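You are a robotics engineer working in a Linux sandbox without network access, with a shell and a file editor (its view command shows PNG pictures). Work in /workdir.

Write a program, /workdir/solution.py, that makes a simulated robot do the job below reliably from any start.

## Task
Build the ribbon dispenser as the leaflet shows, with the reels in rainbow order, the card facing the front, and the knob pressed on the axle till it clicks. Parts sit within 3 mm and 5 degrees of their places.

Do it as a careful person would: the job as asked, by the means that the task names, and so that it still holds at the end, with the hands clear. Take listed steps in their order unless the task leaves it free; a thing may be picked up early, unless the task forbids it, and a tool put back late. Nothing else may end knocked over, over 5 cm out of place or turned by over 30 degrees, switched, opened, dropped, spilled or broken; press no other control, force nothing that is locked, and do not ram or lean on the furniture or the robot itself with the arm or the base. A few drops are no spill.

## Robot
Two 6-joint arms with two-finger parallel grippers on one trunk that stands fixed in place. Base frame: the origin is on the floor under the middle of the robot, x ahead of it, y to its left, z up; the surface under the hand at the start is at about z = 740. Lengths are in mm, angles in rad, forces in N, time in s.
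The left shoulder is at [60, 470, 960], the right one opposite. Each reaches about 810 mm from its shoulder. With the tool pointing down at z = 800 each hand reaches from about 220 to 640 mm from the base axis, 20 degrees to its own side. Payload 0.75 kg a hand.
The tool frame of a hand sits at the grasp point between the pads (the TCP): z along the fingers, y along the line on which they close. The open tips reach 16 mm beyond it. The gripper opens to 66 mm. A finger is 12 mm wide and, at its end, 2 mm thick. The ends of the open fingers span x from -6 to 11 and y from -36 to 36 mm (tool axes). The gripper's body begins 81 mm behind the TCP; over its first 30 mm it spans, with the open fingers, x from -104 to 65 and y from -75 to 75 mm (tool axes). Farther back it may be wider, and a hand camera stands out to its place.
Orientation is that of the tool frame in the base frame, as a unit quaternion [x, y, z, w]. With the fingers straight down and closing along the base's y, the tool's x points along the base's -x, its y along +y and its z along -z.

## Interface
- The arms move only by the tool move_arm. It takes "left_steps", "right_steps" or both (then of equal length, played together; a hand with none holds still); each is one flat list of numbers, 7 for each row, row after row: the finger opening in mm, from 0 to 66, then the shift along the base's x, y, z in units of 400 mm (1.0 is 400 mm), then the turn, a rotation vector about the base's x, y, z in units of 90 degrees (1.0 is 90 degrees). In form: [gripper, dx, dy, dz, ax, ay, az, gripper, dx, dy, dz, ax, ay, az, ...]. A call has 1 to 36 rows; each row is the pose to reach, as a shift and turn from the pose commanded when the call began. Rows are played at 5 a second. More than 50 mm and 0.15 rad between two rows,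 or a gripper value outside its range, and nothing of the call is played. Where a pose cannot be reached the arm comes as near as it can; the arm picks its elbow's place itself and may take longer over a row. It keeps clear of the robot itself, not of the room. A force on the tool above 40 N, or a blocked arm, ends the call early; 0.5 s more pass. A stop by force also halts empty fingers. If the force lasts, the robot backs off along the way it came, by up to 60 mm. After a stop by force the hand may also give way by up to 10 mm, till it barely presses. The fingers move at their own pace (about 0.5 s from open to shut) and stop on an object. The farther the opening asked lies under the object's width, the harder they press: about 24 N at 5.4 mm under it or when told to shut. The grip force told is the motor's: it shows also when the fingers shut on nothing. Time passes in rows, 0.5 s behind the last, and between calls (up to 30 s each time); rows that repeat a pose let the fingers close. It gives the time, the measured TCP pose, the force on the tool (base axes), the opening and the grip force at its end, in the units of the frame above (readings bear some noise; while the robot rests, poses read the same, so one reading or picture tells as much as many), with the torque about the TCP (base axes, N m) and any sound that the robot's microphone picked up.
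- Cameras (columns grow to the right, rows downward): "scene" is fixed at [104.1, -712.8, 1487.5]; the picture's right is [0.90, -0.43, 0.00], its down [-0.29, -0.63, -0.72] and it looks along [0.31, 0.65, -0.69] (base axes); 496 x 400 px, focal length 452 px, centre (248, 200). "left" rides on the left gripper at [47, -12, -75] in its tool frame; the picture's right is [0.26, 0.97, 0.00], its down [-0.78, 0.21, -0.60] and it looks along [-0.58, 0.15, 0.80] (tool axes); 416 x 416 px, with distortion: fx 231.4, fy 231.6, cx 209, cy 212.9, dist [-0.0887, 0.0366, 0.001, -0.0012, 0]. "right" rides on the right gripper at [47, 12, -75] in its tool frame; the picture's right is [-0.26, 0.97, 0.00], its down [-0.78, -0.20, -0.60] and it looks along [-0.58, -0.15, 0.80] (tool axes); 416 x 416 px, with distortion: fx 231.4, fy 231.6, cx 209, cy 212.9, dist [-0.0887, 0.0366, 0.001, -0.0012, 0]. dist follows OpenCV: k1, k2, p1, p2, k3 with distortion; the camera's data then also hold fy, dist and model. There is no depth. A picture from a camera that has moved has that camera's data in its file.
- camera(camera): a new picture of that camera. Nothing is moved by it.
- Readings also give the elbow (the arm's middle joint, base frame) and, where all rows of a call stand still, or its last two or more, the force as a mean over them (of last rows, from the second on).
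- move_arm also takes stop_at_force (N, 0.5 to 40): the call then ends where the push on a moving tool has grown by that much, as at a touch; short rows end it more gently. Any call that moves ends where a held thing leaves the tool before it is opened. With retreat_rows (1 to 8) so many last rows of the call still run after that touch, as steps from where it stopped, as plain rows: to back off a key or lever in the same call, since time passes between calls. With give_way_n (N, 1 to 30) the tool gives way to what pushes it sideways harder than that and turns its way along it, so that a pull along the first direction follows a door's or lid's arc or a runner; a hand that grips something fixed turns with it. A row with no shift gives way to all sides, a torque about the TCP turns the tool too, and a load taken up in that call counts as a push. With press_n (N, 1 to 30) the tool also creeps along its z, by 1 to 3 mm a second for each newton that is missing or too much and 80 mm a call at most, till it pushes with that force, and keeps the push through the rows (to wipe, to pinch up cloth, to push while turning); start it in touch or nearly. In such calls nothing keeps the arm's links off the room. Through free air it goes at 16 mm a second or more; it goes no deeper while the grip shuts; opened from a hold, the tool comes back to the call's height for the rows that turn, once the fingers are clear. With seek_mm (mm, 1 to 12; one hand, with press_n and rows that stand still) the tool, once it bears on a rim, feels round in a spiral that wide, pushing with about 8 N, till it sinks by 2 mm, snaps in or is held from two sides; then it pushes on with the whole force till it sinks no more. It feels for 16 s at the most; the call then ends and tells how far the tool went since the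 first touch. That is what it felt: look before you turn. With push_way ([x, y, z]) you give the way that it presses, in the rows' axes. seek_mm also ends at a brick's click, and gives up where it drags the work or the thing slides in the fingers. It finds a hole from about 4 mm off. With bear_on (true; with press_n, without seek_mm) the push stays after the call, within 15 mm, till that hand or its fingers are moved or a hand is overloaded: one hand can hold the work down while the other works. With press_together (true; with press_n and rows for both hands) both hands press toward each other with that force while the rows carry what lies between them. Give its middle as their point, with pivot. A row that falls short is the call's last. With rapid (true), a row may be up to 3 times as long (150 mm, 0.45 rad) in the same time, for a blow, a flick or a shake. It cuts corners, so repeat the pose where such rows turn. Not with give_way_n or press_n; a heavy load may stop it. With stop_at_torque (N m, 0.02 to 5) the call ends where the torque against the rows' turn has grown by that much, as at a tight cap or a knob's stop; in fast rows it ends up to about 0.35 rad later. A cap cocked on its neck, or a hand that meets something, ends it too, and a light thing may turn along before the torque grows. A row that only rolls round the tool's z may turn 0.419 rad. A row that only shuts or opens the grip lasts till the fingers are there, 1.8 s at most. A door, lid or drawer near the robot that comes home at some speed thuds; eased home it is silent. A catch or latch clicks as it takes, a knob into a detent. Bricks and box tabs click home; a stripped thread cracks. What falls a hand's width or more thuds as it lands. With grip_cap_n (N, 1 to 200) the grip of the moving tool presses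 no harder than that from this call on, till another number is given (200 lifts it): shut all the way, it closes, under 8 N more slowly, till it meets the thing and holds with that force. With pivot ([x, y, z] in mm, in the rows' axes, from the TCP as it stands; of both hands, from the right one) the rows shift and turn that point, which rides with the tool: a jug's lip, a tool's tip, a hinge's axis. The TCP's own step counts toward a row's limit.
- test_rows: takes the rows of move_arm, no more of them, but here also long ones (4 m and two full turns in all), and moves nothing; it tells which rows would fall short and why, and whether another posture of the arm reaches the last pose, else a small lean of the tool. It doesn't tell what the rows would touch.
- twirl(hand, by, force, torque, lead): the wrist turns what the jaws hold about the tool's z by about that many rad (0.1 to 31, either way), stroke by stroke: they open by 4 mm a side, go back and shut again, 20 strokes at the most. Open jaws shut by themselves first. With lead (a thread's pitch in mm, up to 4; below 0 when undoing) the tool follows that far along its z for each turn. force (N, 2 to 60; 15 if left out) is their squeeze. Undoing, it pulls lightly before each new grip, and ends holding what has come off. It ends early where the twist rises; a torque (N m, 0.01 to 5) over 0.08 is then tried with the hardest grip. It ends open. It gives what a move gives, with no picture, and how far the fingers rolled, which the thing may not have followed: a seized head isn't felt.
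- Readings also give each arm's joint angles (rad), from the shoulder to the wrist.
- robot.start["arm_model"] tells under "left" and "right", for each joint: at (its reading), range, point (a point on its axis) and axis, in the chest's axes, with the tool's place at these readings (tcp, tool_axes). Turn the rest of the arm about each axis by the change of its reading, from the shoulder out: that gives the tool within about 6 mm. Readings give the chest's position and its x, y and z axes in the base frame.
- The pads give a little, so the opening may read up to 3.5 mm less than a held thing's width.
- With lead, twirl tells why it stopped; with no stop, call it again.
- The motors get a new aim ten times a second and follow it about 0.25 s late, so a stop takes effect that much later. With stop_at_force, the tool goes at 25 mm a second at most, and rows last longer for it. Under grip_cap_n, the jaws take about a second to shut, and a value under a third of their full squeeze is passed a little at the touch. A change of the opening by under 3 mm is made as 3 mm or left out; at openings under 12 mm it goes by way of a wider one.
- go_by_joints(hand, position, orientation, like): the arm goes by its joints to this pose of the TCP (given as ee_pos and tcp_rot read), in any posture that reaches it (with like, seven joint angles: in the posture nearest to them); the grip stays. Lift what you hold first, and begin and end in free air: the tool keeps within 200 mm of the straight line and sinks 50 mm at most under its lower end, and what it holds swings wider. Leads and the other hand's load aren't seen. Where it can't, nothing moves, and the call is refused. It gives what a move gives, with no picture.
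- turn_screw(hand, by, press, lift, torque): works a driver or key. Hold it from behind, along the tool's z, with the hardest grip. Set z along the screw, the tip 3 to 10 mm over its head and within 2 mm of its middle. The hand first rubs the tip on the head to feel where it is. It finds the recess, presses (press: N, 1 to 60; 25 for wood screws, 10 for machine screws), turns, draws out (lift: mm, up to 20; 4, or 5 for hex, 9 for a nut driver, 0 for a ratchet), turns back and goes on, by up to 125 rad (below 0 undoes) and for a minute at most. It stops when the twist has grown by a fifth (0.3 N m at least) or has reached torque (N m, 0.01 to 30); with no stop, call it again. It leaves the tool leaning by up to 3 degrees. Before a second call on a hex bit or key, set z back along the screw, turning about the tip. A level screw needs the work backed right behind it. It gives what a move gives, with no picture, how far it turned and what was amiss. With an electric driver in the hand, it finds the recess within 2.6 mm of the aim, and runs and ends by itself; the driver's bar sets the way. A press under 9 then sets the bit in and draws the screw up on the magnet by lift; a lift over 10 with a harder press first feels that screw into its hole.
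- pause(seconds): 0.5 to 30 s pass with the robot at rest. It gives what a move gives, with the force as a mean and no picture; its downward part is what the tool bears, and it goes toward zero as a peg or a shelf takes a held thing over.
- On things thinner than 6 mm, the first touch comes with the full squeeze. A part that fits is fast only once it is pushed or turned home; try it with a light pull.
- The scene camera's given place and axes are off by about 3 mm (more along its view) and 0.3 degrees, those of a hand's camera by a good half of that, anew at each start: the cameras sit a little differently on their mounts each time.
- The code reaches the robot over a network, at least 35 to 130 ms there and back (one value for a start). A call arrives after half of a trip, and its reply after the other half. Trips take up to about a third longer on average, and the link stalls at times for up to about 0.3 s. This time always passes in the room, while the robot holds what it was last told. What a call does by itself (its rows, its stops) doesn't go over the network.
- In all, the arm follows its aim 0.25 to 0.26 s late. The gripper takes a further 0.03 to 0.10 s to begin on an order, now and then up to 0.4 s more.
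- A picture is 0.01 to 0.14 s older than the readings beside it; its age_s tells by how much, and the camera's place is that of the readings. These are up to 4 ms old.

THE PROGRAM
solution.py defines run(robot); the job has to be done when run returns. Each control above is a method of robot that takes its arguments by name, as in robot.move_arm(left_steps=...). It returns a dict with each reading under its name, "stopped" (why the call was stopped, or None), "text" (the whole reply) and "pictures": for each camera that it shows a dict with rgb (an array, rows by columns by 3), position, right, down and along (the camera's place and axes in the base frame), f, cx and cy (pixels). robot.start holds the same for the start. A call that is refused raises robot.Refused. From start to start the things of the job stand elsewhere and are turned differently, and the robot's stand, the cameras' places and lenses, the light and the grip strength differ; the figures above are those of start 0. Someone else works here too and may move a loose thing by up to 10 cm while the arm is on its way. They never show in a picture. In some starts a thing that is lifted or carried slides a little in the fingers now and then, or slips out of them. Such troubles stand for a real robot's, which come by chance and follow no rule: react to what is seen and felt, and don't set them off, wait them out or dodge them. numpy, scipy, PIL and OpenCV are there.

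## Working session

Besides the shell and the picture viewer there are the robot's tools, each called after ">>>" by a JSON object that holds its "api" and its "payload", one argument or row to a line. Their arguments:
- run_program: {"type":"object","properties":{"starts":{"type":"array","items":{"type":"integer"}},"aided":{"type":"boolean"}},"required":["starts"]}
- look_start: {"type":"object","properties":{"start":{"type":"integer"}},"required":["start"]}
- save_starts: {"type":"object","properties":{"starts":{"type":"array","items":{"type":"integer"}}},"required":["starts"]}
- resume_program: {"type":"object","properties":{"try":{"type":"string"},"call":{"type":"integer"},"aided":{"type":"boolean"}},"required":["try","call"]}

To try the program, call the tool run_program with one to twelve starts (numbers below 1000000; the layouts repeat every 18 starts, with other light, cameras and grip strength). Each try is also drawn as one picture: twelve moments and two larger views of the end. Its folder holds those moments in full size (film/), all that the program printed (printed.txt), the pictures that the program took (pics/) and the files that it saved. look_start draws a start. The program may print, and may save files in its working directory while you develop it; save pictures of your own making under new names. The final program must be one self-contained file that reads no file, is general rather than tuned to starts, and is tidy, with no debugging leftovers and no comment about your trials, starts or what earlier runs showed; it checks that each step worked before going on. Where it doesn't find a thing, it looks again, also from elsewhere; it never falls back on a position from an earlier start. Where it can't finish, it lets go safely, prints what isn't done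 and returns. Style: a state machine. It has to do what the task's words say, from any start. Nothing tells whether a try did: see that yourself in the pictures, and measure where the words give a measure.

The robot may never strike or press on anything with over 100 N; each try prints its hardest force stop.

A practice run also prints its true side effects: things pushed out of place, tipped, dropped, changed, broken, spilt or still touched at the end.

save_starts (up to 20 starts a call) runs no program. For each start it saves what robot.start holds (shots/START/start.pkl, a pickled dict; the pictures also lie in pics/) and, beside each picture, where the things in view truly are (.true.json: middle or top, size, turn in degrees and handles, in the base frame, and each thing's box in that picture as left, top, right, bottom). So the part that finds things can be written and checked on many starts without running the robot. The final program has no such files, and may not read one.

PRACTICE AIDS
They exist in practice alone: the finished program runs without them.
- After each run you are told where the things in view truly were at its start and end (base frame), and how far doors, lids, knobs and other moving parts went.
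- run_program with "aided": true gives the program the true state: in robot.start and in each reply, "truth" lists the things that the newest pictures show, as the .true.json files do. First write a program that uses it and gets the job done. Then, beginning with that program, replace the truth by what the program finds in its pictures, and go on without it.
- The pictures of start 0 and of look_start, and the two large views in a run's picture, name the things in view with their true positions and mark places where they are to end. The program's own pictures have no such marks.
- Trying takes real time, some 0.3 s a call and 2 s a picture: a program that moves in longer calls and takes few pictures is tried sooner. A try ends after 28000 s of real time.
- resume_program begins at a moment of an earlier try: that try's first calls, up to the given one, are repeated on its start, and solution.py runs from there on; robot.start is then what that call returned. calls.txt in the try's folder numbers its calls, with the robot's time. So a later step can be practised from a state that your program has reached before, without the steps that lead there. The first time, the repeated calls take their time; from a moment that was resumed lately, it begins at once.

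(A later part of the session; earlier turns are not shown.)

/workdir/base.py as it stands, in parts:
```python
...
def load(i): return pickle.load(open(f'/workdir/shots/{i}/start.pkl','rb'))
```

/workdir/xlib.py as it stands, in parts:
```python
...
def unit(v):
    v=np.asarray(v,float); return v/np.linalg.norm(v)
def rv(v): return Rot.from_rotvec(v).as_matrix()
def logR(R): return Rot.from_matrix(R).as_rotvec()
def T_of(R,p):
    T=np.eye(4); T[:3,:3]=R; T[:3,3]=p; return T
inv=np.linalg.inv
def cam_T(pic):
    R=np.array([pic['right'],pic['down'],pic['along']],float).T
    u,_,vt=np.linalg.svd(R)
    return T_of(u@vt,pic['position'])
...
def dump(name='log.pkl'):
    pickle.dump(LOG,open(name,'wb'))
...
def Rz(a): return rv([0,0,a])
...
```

View /workdir/tmp/m.png

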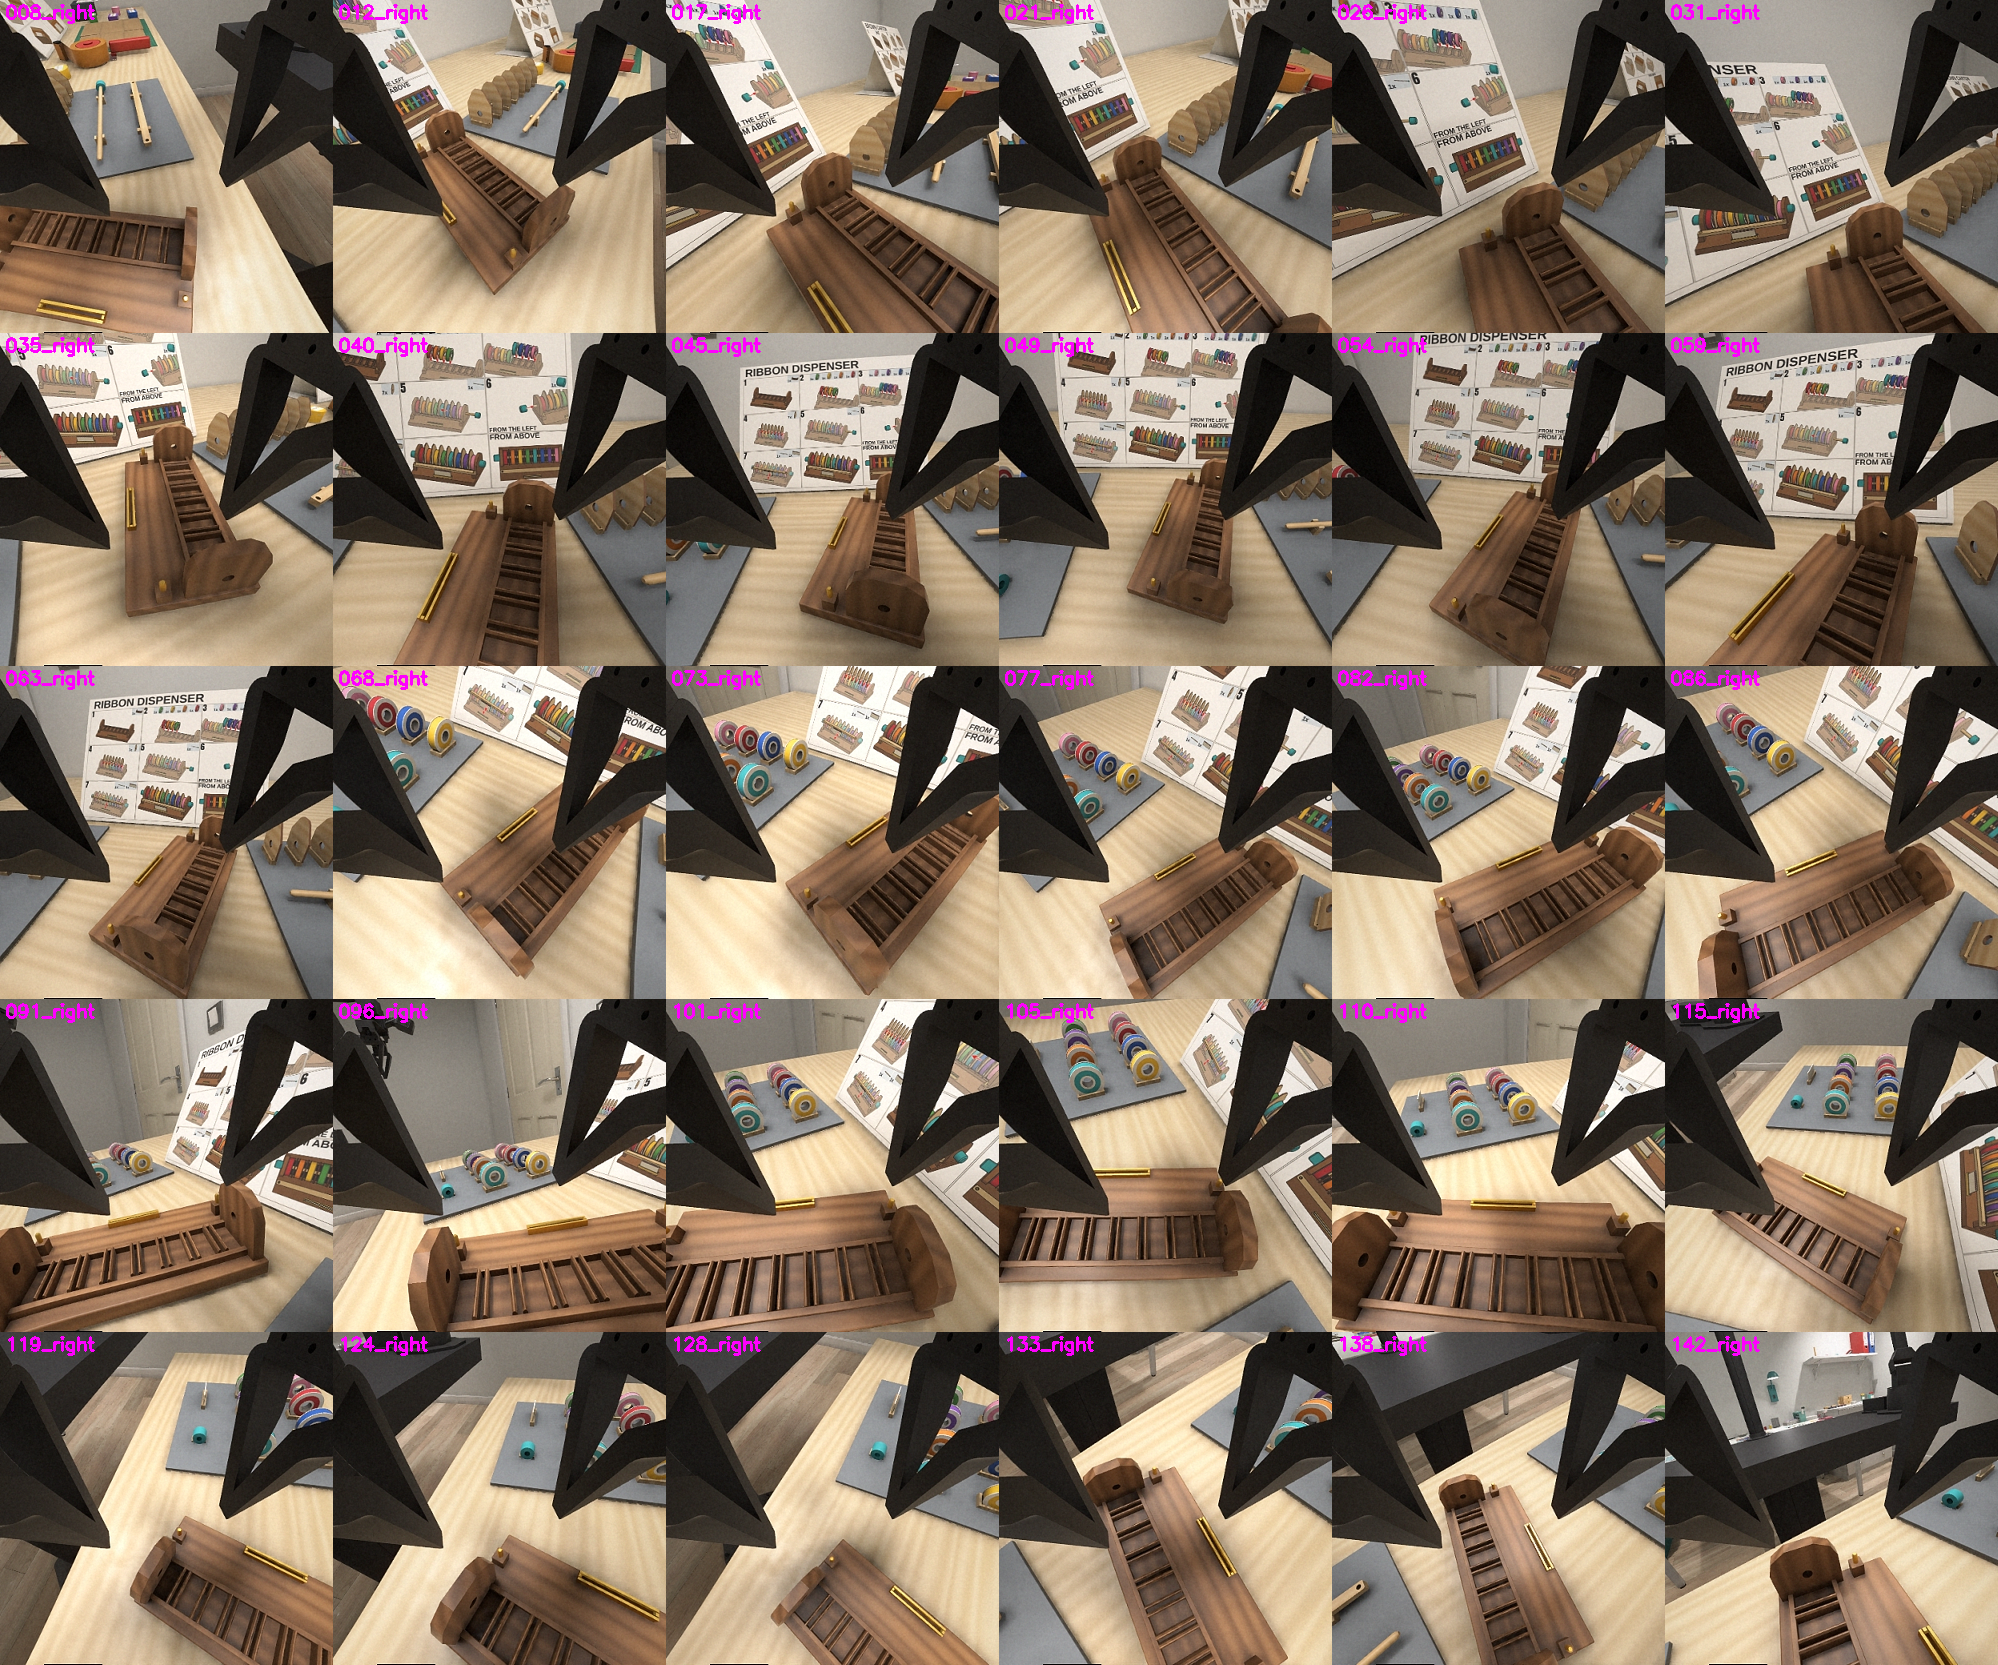

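```bash
cd /workdir; cat > crop.py <<'E'
import sys, numpy as np, cv2
from PIL import Image
def crop(f,x0,y0,x1,y1,s,rot=True,gamma=0.7):
    im=np.array(Image.open(f).convert('RGB')) if isinstance(f,str) else f
    if rot: im=im[::-1,::-1]
    im=(255*(im[y0:y1,x0:x1]/255.)**gamma).astype(np.uint8)
    return cv2.resize(im,None,fx=s,fy=s,interpolation=cv2.INTER_LANCZOS4)
def save(ims,out='tmp/m.png',cols=1):
    h=max(i.shape[0] for i in ims); w=max(i.shape[1] for i in ims); rows=-(-len(ims)//cols)
    M=np.zeros((rows*h,cols*w,3),np.uint8)
    for k,im in enumerate(ims): M[k//cols*h:k//cols*h+im.shape[0],k%cols*w:k%cols*w+im.shape[1]]=im
    Image.fromarray(M).save('/workdir/'+out)
E
python3 -c "
from crop import *
p='runs/005_start17/pics/%03d_right.png'
save([crop(p%96,80,240,416,416,5),crop(p%91,0,220,336,396,5)])
save([crop(p%35,140,100,360,360,4),crop(p%124,110,220,330,416,4)],'tmp/m2.png',2)
"
```

```text
(no output)
```

View /workdir/tmp/m.png

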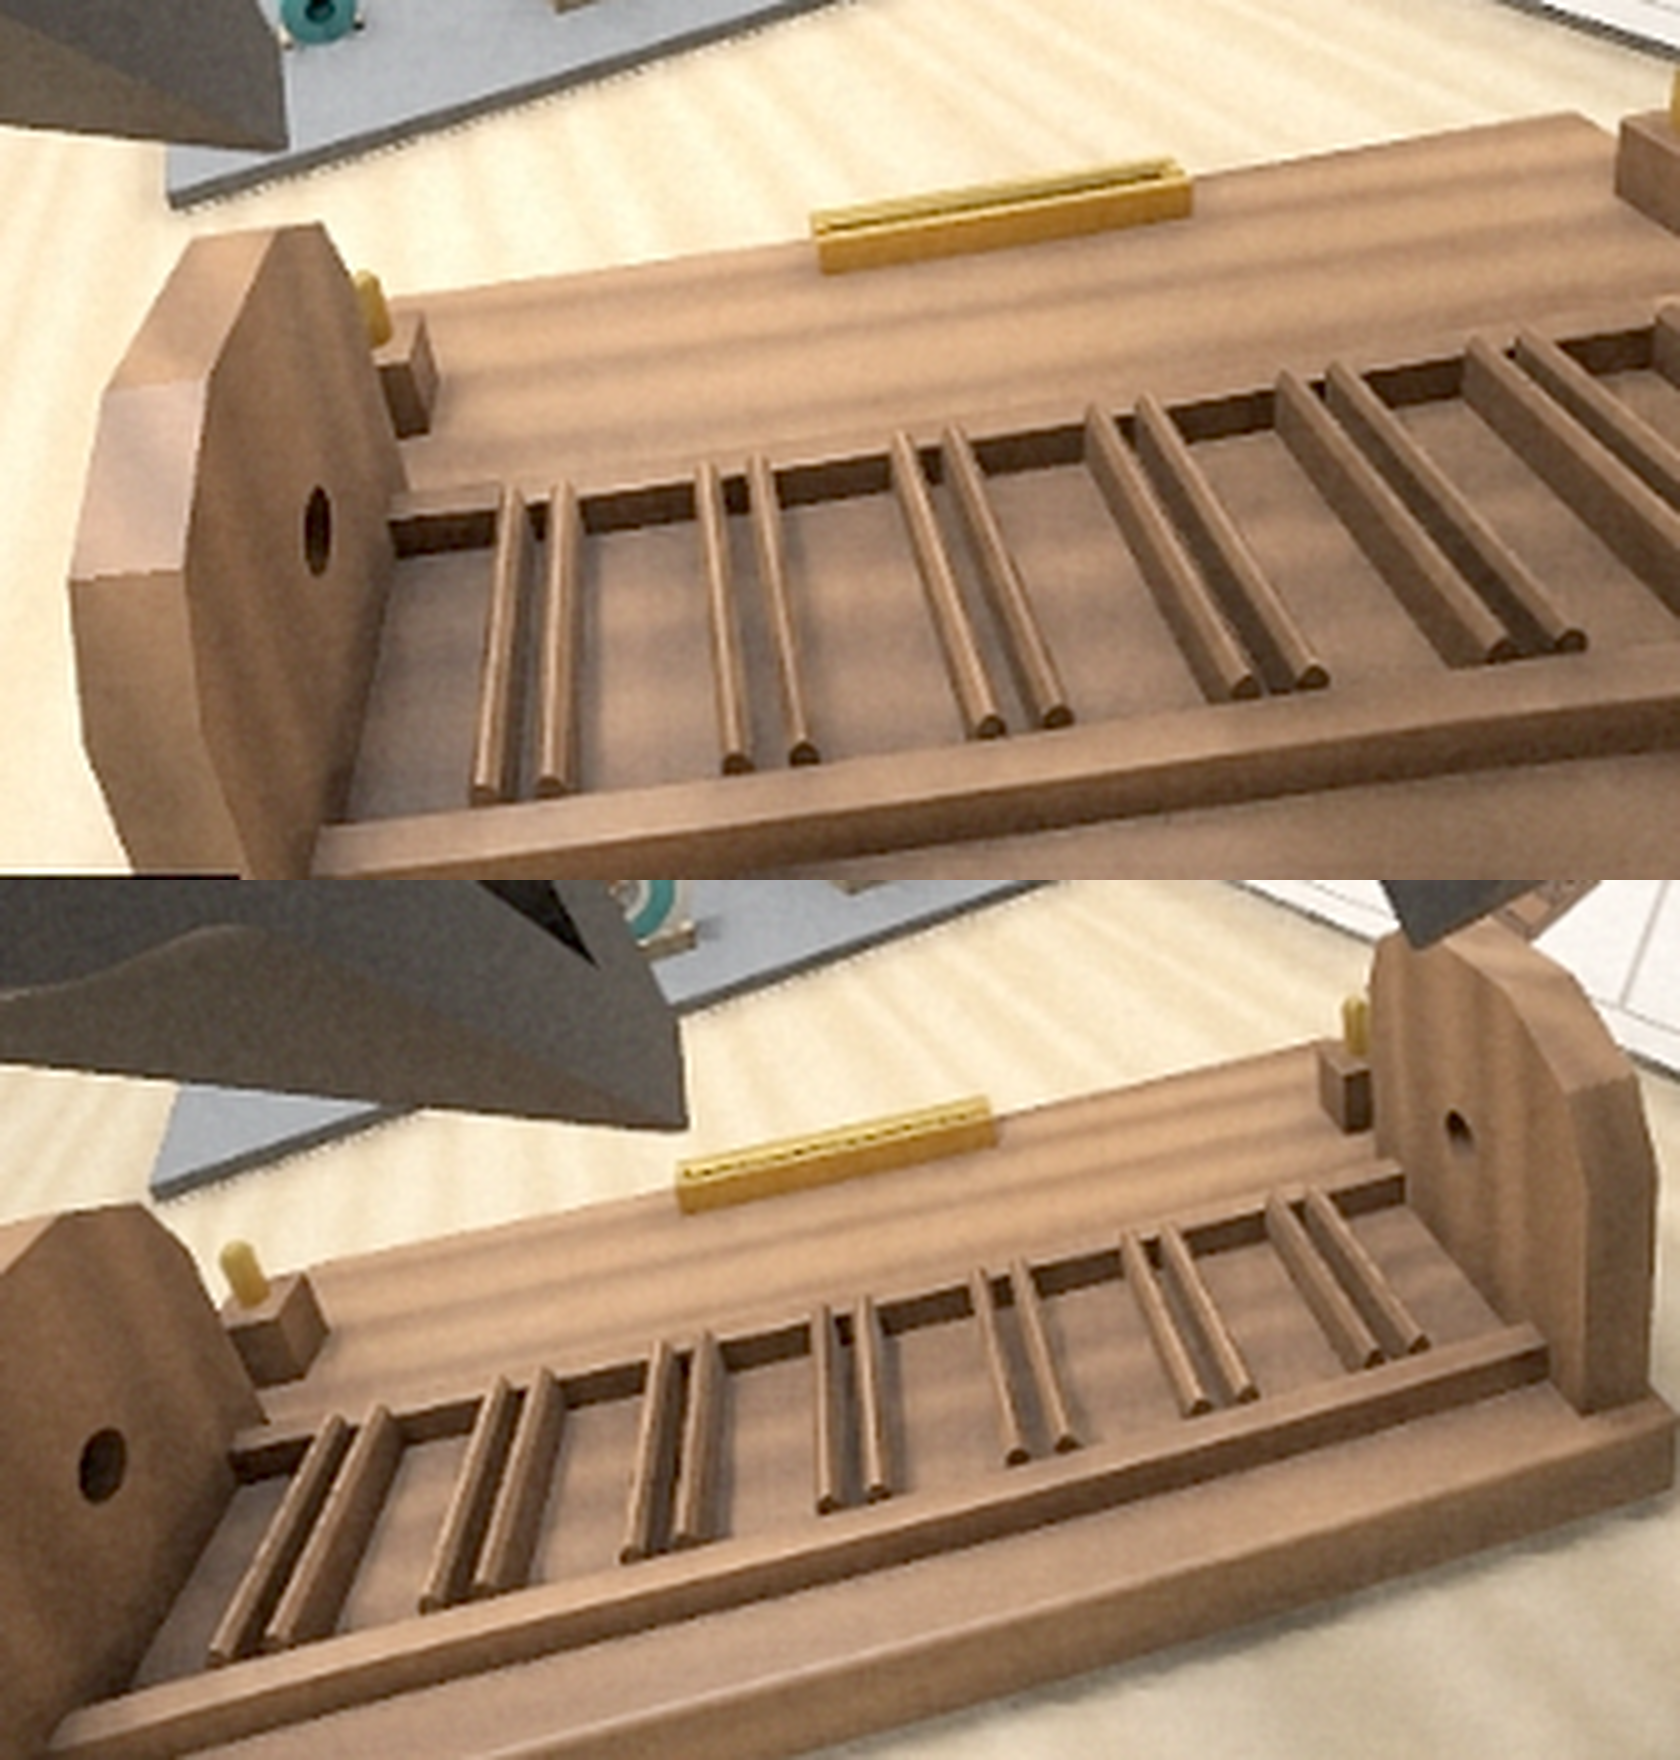

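View /workdir/tmp/m2.png

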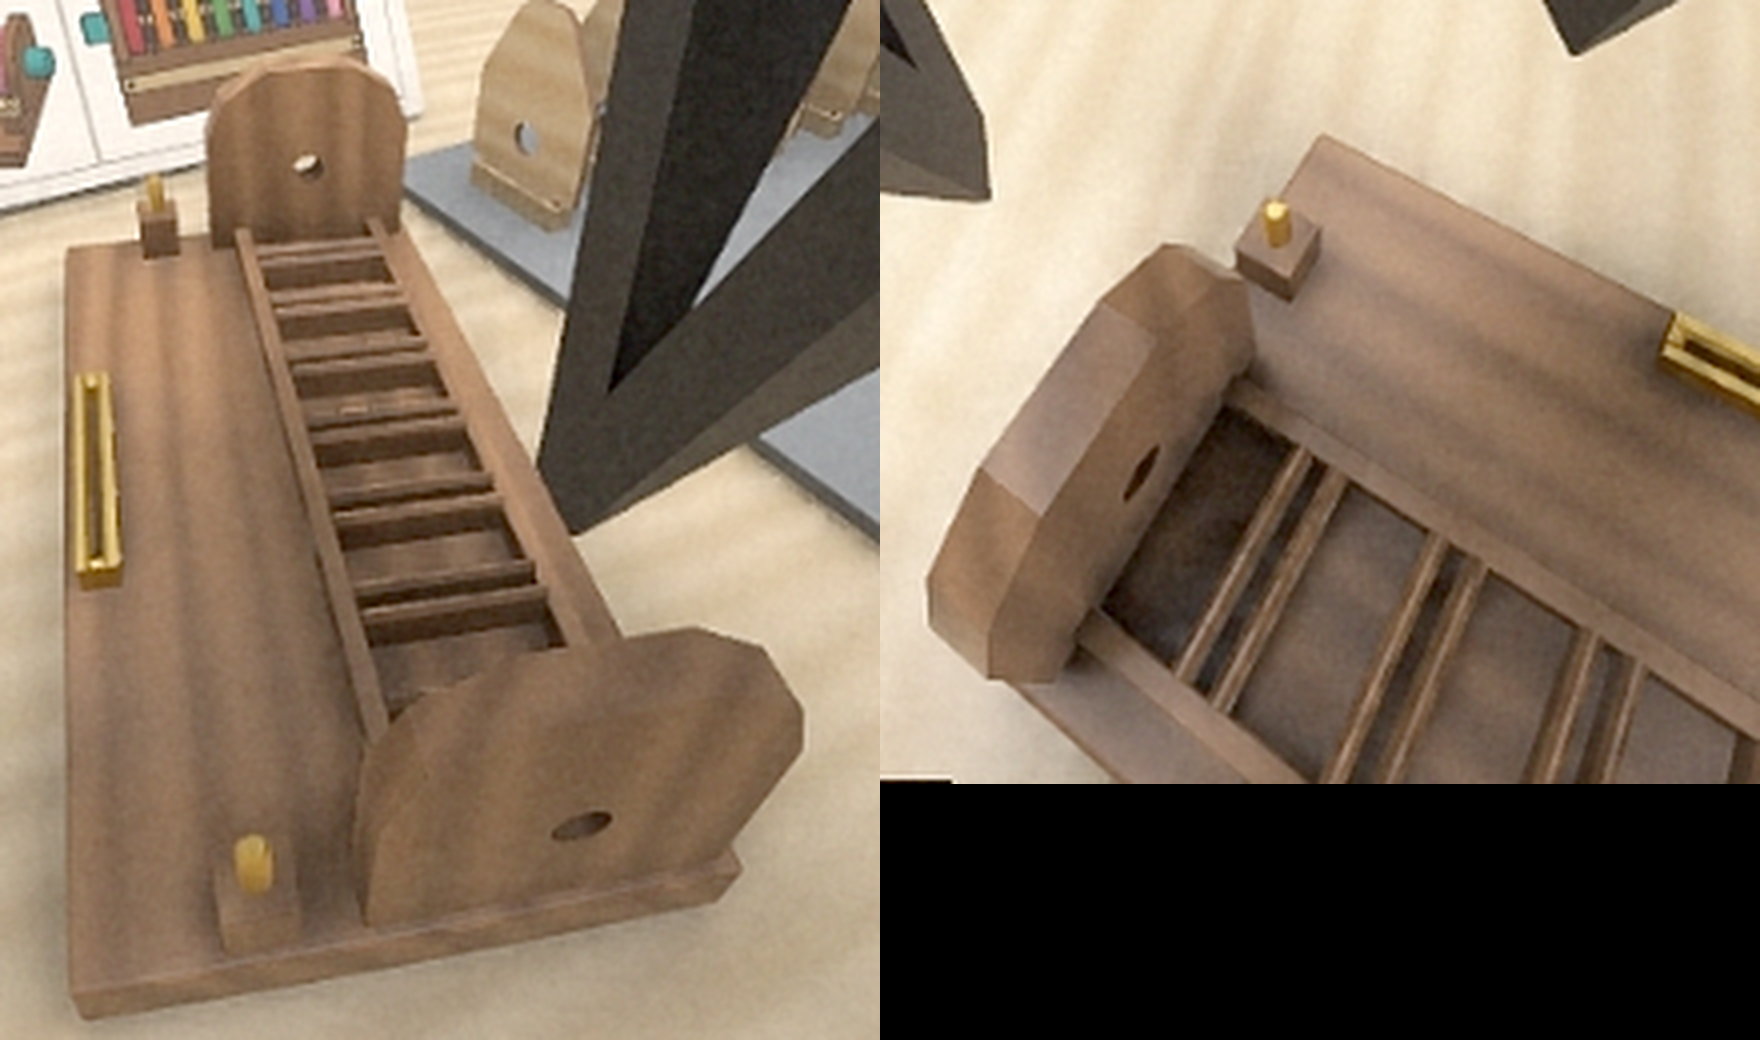

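```bash
cd /workdir; cat > ba0.py <<'E'
from xlib import *
from scipy.optimize import least_squares
K=np.array([[231.4,0,209],[0,231.6,212.9],[0,0,1]]);D=np.array([-0.0887,0.0366,0.001,-0.0012,0])
P0=dict(hb=10,xi=95,xo=105,yc=20,wy=32,zs=50,w2=25,z2=64,w3=12,zt=71.5,zh=38,r1=22,r2=26,zr=16,p=24,ro=3,zrt=20,px=100,py=-28,ps=5,zp=25,zpin=36,sx=27,sy=-47,sw=3.5,zsl=17)
V={}
V[91]=((0,220,5,0,880),[("-108,-55,hb",1322,1040),("-xi,yc,zh",1459,1132),("xi,yc,zh",103,1466),("-xi,yc+wy,hb",1586,1412),("-xo,yc+wy,hb",1650,1390),("-xi,yc+wy,zs",1590,1215),("-xi,yc+w2,z2",1566,1092),("-xo,yc+w2,z2",1628,1075),("-xi,yc+r1,zr",1527,1325),("-xi,yc+r2,zr",1546,1347),("-xi,yc+r2,hb",1547,1381),("-xi,yc-r1,zr",1403,1176),("-xi,yc-r1,hb",1403,1205),("-xi,yc-r2,zr",1393,1160),("xi,yc-r1,zr",228,1453),("xi,yc-r1,hb",236,1484),("sx,sy+sw,hb",682,1213),("-sx,sy+sw,hb",996,1146),("sx,sy+sw,zsl",679,1181),("-sx,sy+sw,zsl",996,1114),("sx,sy-sw,zsl",678,1163),("-sx,sy-sw,zsl",987,1097),("px-ps,py+ps,hb",304,1378),("px-ps,py+ps,zp",285,1320),("px-ps,py-ps,zp",305,1275),("px-ps,py-ps,hb",328,1330),("px,py,zpin",236,1241)])
def ribs(v,f,b):
    for k,(a,c) in enumerate(zip(f,b)):
        x=f"{3-k//2}*p+{1-2*(k%2)}*ro"
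        V[v][1].append((x+",yc-r1,zrt",*a)); V[v][1].append((x+",yc+r1,zrt",*c))
ribs(91,[(336,1414),(382,1405),(498,1377),(542,1367),(663,1343),(706,1334),(824,1305),(866,1297),(978,1270),(1019,1260),(1128,1234),(1168,1225),(1273,1198),(1312,1189)],[(220,1647),(277,1636),(427,1598),(484,1585),(630,1548),(685,1534),(826,1499),(879,1486),(1016,1450),(1067,1437),(1199,1401),(1248,1388),(1373,1353),(1420,1339)])
V[35]=((140,100,4,0,0),[("108,-55,hb",72,992),("108,-55,0",84,1020),("108,55,hb",742,868),("108,55,0",718,903),("-108,-55,hb",68,248),("-xi,yc,zh",308,165),("xo,yc,zh",581,826),("xo,yc-wy,hb",366,927),("-xi,yc-wy,hb",213,247),("px+ps,py-ps,hb",226,953),("px+ps,py+ps,hb",299,940),("px,py,zpin",254,840),("-px,py,zpin",153,175),("sx,sy-sw,hb",80,588),("sx,sy+sw,hb",123,583),("-sx,sy-sw,zsl",76,374),("-sx,sy+sw,zsl",108,371),("-xi,yc-r2,zr",236,231),("-xi,yc-r1,zr",248,229),("-xi,yc+r1,zr",366,220)])
V[96]=((80,240,5,0,0),[("xo,yc+w3,zt",107,388),("xi,yc+w3,zt",205,380),("xo,yc+w2,z2",68,581),("xi,yc+w2,z2",187,568),("xo,yc-w3,zt",192,240),("xi,yc-w3,zt",277,228),("xi,yc-w2,z2",320,222),("xi,yc+wy,zs",200,735),("xo,yc+wy,zs",85,750),("xi,yc,zh",317,532),("-108,-55,hb",1580,111),("sx,sy+sw,hb",821,274),("-sx,sy+sw,hb",1193,214),("sx,sy+sw,zsl",817,237),("-sx,sy+sw,zsl",1191,176),("xi,yc-r1,zr",388,521),("xi,yc-r1,hb",396,557),("xi,yc+r1,zr",316,826)])
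ribs(96,[(510,483),(562,478),(706,456),(758,452),(900,430),(951,424),(1094,402),(1144,396),(1286,371),(1335,364),(1475,341),(1523,333)],[(487,790),(554,781),(735,756),(802,746),(988,719),(1054,709),(1243,677),(1312,666),(1503,640),(1571,630)])
S=T_of(Rz(np.radians(162)),[493,-130,740]); keys=list(P0); T0={}
for v in V: T0[v]=inv(cam_T(json.load(open(f'runs/005_start17/pics/{v:03d}_right.json'))))@S
def res(x):
    P=dict(zip(keys,x)); r=[]
    for i,(v,((x0,y0,s,ox,oy),pts)) in enumerate(V.items()):
        d=x[len(keys)+6*i:][:6]; T=T0[v]@T_of(rv(d[:3]),d[3:])
        X=np.array([eval(p[0],{},P) for p in pts],float); uv=np.array([[415-(x0+(p[1]-ox+.5)/s-.5),415-(y0+(p[2]-oy+.5)/s-.5)] for p in pts])
        r.append((cv2.projectPoints(X,logR(T[:3,:3]),T[:3,3],K,D)[0][:,0]-uv).ravel())
    return np.concatenate(r)
o=least_squares(res,np.r_[list(P0.values()),np.zeros(18)],loss='soft_l1',x_scale='jac')
print({k:round(float(v),1) for k,v in zip(keys,o.x)}); print(np.sqrt(np.mean(o.fun**2))); d=o.x[len(keys):].reshape(-1,6); print(np.degrees(d[:,:3]).round(1),d[:,3:].round(1))
E
python3 ba0.py
```

```text
{'hb': 15.0, 'xi': 96.0, 'xo': 106.0, 'yc': 20.9, 'wy': 30.2, 'zs': 49.5, 'w2': 25.1, 'z2': 62.3, 'w3': 12.0, 'zt': 70.5, 'zh': 39.8, 'r1': 18.6, 'r2': 23.1, 'zr': 20.9, 'p': 25.1, 'ro': 3.4, 'zrt': 23.8, 'px': 100.3, 'py': -25.4, 'ps': 5.7, 'zp': 27.3, 'zpin': 40.5, 'sx': 31.4, 'sy': -47.6, 'sw': 4.1, 'zsl': 22.2}
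0.491545921698635
[[-1.7 -2.  -4.6]
 [-2.7 -2.6 -3.5]
 [-1.5 -1.7 -5.2]] [[-11.7  -4.7   8.9]
 [  6.2   4.3  -5.6]
 [ -8.8   2.2   5.4]]
```

```bash
cd /workdir; cat > vis.py <<'E'
from xlib import *
class View:
    def __init__(s,pic):
        s.rgb=np.ascontiguousarray(pic['rgb']); s.im=s.rgb.astype(np.float32)
        s.f=np.array([pic['f'],pic.get('fy',pic['f'])]); s.c=np.array([pic['cx'],pic['cy']],float)
        s.k=np.array(pic.get('dist',np.zeros(5)),float); s.T=cam_T(pic)
        s.h,s.w=s.rgb.shape[:2]; s.blocked=np.zeros((s.h,s.w),bool)
    def project(s,X):
        z=np.maximum(X[...,2],1.); x=X[...,0]/z; y=X[...,1]/z
        r=np.minimum(x*x+y*y,3.); k=s.k; g=1+k[0]*r+k[1]*r*r
        return np.stack([x*g+2*k[2]*x*y+k[3]*(r+2*x*x),y*g+k[2]*(r+2*y*y)+2*k[3]*x*y],-1)*s.f+s.c
    def sample(s,uv,im=None):
        uv=uv.astype(np.float32)
        return cv2.remap(s.im if im is None else im,uv[...,0],uv[...,1],cv2.INTER_CUBIC,borderMode=cv2.BORDER_REPLICATE)
def apply(T,X): return X@T[:3,:3].T+T[:3,3]
class Solid:
    "loft through rings of equal length"
    def __init__(s,rings,smooth=False,occ=True,edges=True,tag=0):
        R=np.array(rings,float); m,n,_=R.shape; s.V=R.reshape(-1,3); c=s.V.mean(0); s.occ=occ; s.tag=tag
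        F=[list(range(n)),list(range((m-1)*n,m*n))]+[[a*n+i,a*n+(i+1)%n,(a+1)*n+(i+1)%n,(a+1)*n+i] for a in range(m-1) for i in range(n)]
        N=[]
        for f in F:
            p=s.V[f]; v=unit(np.cross(p-p.mean(0),np.roll(p,-1,0)-p.mean(0)).sum(0)); v*=np.sign(v@(p.mean(0)-c)); N.append(np.r_[v,v@p.mean(0)])
        s.planes=np.array(N); s.F=F
        side=lambda a,i:2+a*n+i%n
        s.E=[]
        if edges:
            for a in range(m):
                for i in range(n):
                    s.E.append((a*n+i,a*n+(i+1)%n,0 if a==0 else side(a-1,i),1 if a==m-1 else side(a,i),False))
                    if a<m-1: s.E.append((a*n+i,(a+1)*n+i,side(a,i-1),side(a,i),smooth))
def ring(profile,axis,at):
    return np.insert(np.array(profile,float),axis,at,axis=1)
def prism(profile,axis,lo,hi,**k): return Solid([ring(profile,axis,lo),ring(profile,axis,hi)],**k)
def rect(x0,x1,y0,y1): return [(x0,y0),(x1,y0),(x1,y1),(x0,y1)]
def box(x0,x1,y0,y1,z0,z1,**k): return prism(rect(x0,x1,y0,y1),2,z0,z1,**k)
def circle(c,r,n=24):
    a=np.arange(n)*2*np.pi/n; return np.c_[c[0]+r*np.cos(a),c[1]+r*np.sin(a)]
def lathe(c,axis,steps,n=24,**k): return Solid([ring(circle(c,r,n),axis,a) for a,r in steps],smooth=True,**k)
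class Model:
    def __init__(s,solids,marks=(),step=2.,counts=None):
        s.solids=solids; P=[];t=[];A=[];B=[];sm=[];tag=[];s.counts=[]
        def add(p,q,a,b,smooth,g):
            n=max(1,int(round(np.linalg.norm(q-p)/step))) if counts is None else counts[len(s.counts)]; s.counts.append(n)
            P.append(p+np.outer((np.arange(n)+.5)/n,q-p))
            for L,v in ((t,unit(q-p)),(A,a),(B,b),(sm,smooth),(tag,g)): L.extend([v]*n)
        for o in solids:
            for i,j,a,b,smooth in o.E: add(o.V[i],o.V[j],o.planes[a,:3],o.planes[b,:3],smooth,o.tag)
        for loop,normal in marks:
            for p,q in zip(loop,np.roll(loop,-1,0)): add(p,q,normal,normal,False,0)
        s.P=np.vstack(P); s.t,s.A,s.B,s.smooth,s.tag=(np.array(v) for v in (t,A,B,sm,tag))
        occ=[o for o in solids if o.occ]
        s.planes=np.vstack([o.planes for o in occ]).astype(np.float32); s.first=np.cumsum([0]+[len(o.planes) for o in occ[:-1]])
    def hides(s,eye,X,skin=.15):
        d=(X-eye).astype(np.float32)@s.planes[:,:3].T; n=(s.planes[:,3]-skin-s.planes[:,:3]@eye).astype(np.float32)
        d[np.abs(d)<1e-6]=1e-6; u=n/d
        lo=np.maximum.reduceat(np.where(d<0,u,0),s.first,axis=1); hi=np.minimum.reduceat(np.where(d>0,u,1),s.first,axis=1)
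        return (np.maximum(lo,0)<np.minimum(hi,1)).any(1)
    def visible(s,view,T,others=()):
        eye=inv(T)[:3,3]; e=eye-s.P; e/=np.linalg.norm(e,axis=1)[:,None]
        a=(s.A*e).sum(1); b=(s.B*e).sum(1)
        k=np.where(s.smooth,a*b<0,np.maximum(a,b)>.03)
        X=apply(T,s.P); uv=view.project(X)
        k&=(X[:,2]>20)&(uv>4).all(1)&(uv<[view.w-5,view.h-5]).all(1)
        i=np.flatnonzero(k); q=np.rint(uv[i]).astype(int); i=i[~view.blocked[q[:,1],q[:,0]]]
        if len(i): i=i[~s.hides(eye,s.P[i])]
        for m,Tm in others:
            if len(i): i=i[~m.hides(inv(Tm)[:3,3],apply(inv(Tm),X[i]),-1.)]
        return i
def normals(view,T,model,i):
    uv=view.project(apply(T,model.P[i])); t=view.project(apply(T,model.P[i]+model.t[i]*.5))-uv
    L=np.linalg.norm(t,axis=1); t/=L[:,None]+1e-9
    return uv,t,np.c_[-t[:,1],t[:,0]],L*2
def find_edges(view,uv,t,n,reach):
    o=np.arange(-reach-1.5,reach+1.6,.5)
    p=sum(view.sample(uv[:,None]+n[:,None]*o[None,:,None]+t[:,None]*w) for w in (-1.,0,1.))/3
    g=np.linalg.norm(p[:,4:]-p[:,:-4]+p[:,3:-1]-p[:,1:-3],axis=2)/2; o=o[2:-2]
    lum=np.linalg.norm(p[:,2:-2],axis=2)
    a,b,c=g[:,:-2],g[:,1:-1],g[:,2:]
    peak=(b>a)&(b>=c); st=b/(lum[:,1:-1]*.06+5)
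    off=o[1:-1]+.5*np.clip((a-c)/(2*(a-2*b+c)-1e-9),-.5,.5)
    sc=np.where(peak,np.minimum(st,3)*np.exp(-.5*(off/(.7*reach))**2),0); j=sc.argmax(1); r=np.arange(len(uv))
    return off[r,j],np.where(peak[r,j],st[r,j],0)
def exp6(d): return T_of(rv(d[:3]),d[3:])
def crowded(uv,n,gap=2.2):
    from scipy.spatial import cKDTree
    p=cKDTree(uv).query_pairs(3.6,output_type='ndarray'); out=np.zeros(len(uv),bool)
    if len(p):
        a,b=p.T; d=np.abs(((uv[a]-uv[b])*n[a]).sum(1)); k=(np.abs((n[a]*n[b]).sum(1))>.95)&(d>.45)&(d<gap)
        out[a[k]]=out[b[k]]=True
    return out
def fit(view,model,T,reaches=(10,8,6,4,3,2,2,2),others=(),sig=(.2,.2,.2,30,30,30)):
    T0=T.copy(); W0=np.diag(1/np.array(sig)**2)
    for it,reach in enumerate(reaches):
        i=model.visible(view,T,others); uv,t,n,L=normals(view,T,model,i)
        off,st=find_edges(view,uv,t,n,reach); w=np.clip(st-.5,0,1)*np.where(crowded(uv,n),.3,1)*np.minimum(L,1)
        P=model.P[i]; J=np.stack([((view.project(apply(T@exp6(e*1e-3),P))-uv)*n).sum(1)*1e3 for e in np.eye(6)],1)
        E=inv(T0)@T; e0=np.r_[logR(E[:3,:3]),E[:3,3]]; d=np.zeros(6)
        for s in (reach,reach*.6,reach*.4,reach*.3):
            r=off-J@d; ww=w/(1+(r/s)**2)**2; H=(J.T*ww)@J+W0; d=np.linalg.solve(H,(J.T*ww)@off-W0@e0)
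        T=T@exp6(d)
    return T,dict(i=i,uv=uv,n=n,off=off-J@d,w=w,q=np.mean((np.abs(off-J@d)<1)&(st>1)),H=H)
def dark_mask(view):
    g=cv2.GaussianBlur(view.im,(0,0),1.5); m=((g.max(2)<75)&(g[...,0]<g[...,2]*1.35+6)).astype(np.uint8)
    m=cv2.morphologyEx(m,cv2.MORPH_OPEN,np.ones((7,7)))
    return cv2.dilate(m,np.ones((9,9)))>0
def overlay(view,items,s=3,box=None,gamma=.7):
    im=cv2.resize((255*(view.rgb/255.)**gamma).astype(np.uint8),None,fx=s,fy=s,interpolation=cv2.INTER_CUBIC)
    U=[]
    for k,(m,T) in enumerate(items):
        i=m.visible(view,T,[x for j,x in enumerate(items) if j!=k]); uv=view.project(apply(T,m.P[i])); U.append(uv)
        for p in (uv+.5)*s-.5: cv2.circle(im,(int(round(p[0]*4)),int(round(p[1]*4))),4,[(0,255,255),(255,0,255),(0,255,0)][k%3],-1,8,2)
    if box is None:
        U=np.vstack(U); box=np.r_[np.maximum(U.min(0)-8,0),U.max(0)+8].astype(int)
    return im[box[1]*s:box[3]*s,box[0]*s:box[2]*s][::-1,::-1].copy()
def bundle(build,P,obs,free,reach=2.5,iters=3,step=2.,verbose=True,others=None):
    "obs: list of [view,T]; refines the free parameters and the poses"
    for _ in range(iters):
        M=build(P,step=step); dM=[(build({**P,k:P[k]+.05},step=step,counts=M.counts).P-M.P)/.05 for k in free]
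        H=np.eye(len(free))*.3; g=np.zeros(len(free)); Q=[]
        for o in obs:
            o[1],r=fit(o[0],M,o[1],(reach,reach)); v,T=o[:2]; i=r['i']; X=M.P[i]; uv=v.project(apply(T,X)); n=r['n']; Q.append(r['q'])
            J=np.stack([((v.project(apply(T@exp6(e*1e-3),X))-uv)*n).sum(1)*1e3 for e in np.eye(6)],1)
            K=np.stack([((v.project(apply(T,X+d[i]*.05))-uv)*n).sum(1)*20 for d in dM],1)
            w=r['w']/(1+(r['off']/(reach*.45))**2)**2; A=inv((J.T*w)@J+np.eye(6)*1e-3); B=(K.T*w)@J
            H+=(K.T*w)@K-B@A@B.T; g+=(K.T*w)@r['off']-B@A@((J.T*w)@r['off'])
        d=np.linalg.solve(H,g)
        for k,x in zip(free,d): P[k]=P[k]+float(x)
    if verbose: print({k:round(P[k],2) for k in free},'q',np.round(np.percentile(Q,[0,25,50,100]),2),'weak',[k for k,x in zip(free,np.diag(inv(H))) if x>.01])
    return P
E
cat > models.py <<'E'
from vis import *
SP={'hb': 13.0, 'xi': 96.0, 'xo': 106.0, 'yc': 20.9, 'wy': 30.2, 'zs': 49.5, 'w2': 25.1, 'z2': 62.3, 'w3': 12.0, 'zt': 70.5, 'zh': 39.8, 'r1': 18.6, 'r2': 23.1, 'zr': 20.9, 'p': 25.1, 'ro': 3.4, 'zrt': 23.8, 'px': 100.3, 'py': -25.4, 'ps': 5.7, 'zp': 27.3, 'zpin': 40.5, 'sx': 31.4, 'sy': -47.6, 'sw': 4.1, 'zsl': 22.2,'rt':1.25,'zrs':22.3,'rh':4.8,'rp':2.5,'zp2':38,'rp2':1.2,'bx':108,'by':55,'si':1.5,'sxi':29,'zb':0}
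def stand(P,**k):
    globals().update(P); S=[box(-bx,bx,-by,by,zb,hb)]; M=[]
    prof=[(yc-wy,hb),(yc+wy,hb),(yc+wy,zs),(yc+w2,z2),(yc+w3,zt),(yc-w3,zt),(yc-w2,z2),(yc-wy,zs)]
    for s in (-1,1):
        S.append(prism(prof,0,s*xi,s*xo)); S.append(box(-xi,xi,yc+s*r1,yc+s*r2,hb,zr)); S.append(box(s*px-ps,s*px+ps,py-ps,py+ps,hb,zp))
        S.append(lathe((s*px,py),2,[(zp,rp),(zp2,rp),(zpin,rp2)],12))
        M+=[(ring(circle((yc,zh),rh,12),0,s*xi),[-s,0,0]),(ring(circle((yc,zh),rh,12),0,s*xo),[s,0,0])]
        for j in range(-3,4):
            x=j*p+s*ro; S.append(prism([(x-rt,hb),(x+rt,hb),(x+rt,zrs),(x,zrt),(x-rt,zrs)],1,yc-r1,yc+r1))
    S.append(box(-sx,sx,sy-sw,sy+sw,hb,zsl)); M.append((ring(rect(-sxi,sxi,sy-si,sy+si),2,zsl),[0,0,1]))
    return Model(S,M,**k)
E
cat > ba1.py <<'E'
from models import *
from crop import save
obs=[]; M=stand(SP); t0=time.time()
for run,c,yaw in (('005_start17',(493,-130),162),('005_start6',(390,-50),-62)):
    S=T_of(Rz(np.radians(yaw)),[*c,740]); rng=np.random.default_rng(0)
    for tag,n,r,last,cmd in pickle.load(open(f'runs/{run}/log.pkl','rb')):
        v=View(r['pictures'][n]); v.blocked=dark_mask(v); T0=inv(v.T)@S
        if len(M.visible(v,T0))<300: continue
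        best=None
        for k in range(25):
            T=exp6(rng.normal(size=6)*[.035,.035,.035,3,3,3])@T0 if best is None or k<15 else best[0]@exp6(rng.normal(size=6)*[.02,.02,.02,3,3,3])
            try: T,res=fit(v,M,T,(14,10,6,4,2,2))
            except Exception as e: continue
            if best is None or res['q']>best[1]: best=(T,res['q'])
        obs.append([v,best[0],S,n,last,cmd,best[1]])
print([round(o[-1],2) for o in obs],time.time()-t0)
pickle.dump(obs,open('tmp/obs.pkl','wb'))
save([overlay(o[0],[(M,o[1])],2,(0,0,416,250)) for o in obs[::10]],cols=2)
E
python3 ba1.py
```

```text
[np.float64(0.89), np.float64(0.88), np.float64(0.87), np.float64(0.88), np.float64(0.85), np.float64(0.86), np.float64(0.87), np.float64(0.88), np.float64(0.86), np.float64(0.83), np.float64(0.87), np.float64(0.88), np.float64(0.87), np.float64(0.91), np.float64(0.88), np.float64(0.9), np.float64(0.86), np.float64(0.87), np.float64(0.64), np.float64(0.81), np.float64(0.87), np.float64(0.86), np.float64(0.85), np.float64(0.85), np.float64(0.89), np.float64(0.84), np.float64(0.86), np.float64(0.86), np.float64(0.87), np.float64(0.92), np.float64(0.82), np.float64(0.86), np.float64(0.83), np.float64(0.83), np.float64(0.83), np.float64(0.86), np.float64(0.82), np.float64(0.84), np.float64(0.88), np.float64(0.84), np.float64(0.87), np.float64(0.83), np.float64(0.85), np.float64(0.85), np.float64(0.85), np.float64(0.86), np.float64(0.88), np.float64(0.85), np.float64(0.89), np.float64(0.88), np.float64(0.85), np.float64(0.86), np.float64(0.76), np.float64(0.85), np.float64(0.85), np.float64(0.69), np.float64(0.81), np.float64(0.84), np.float64(0.75), np.float64(0.88)] 142.47251343727112
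```

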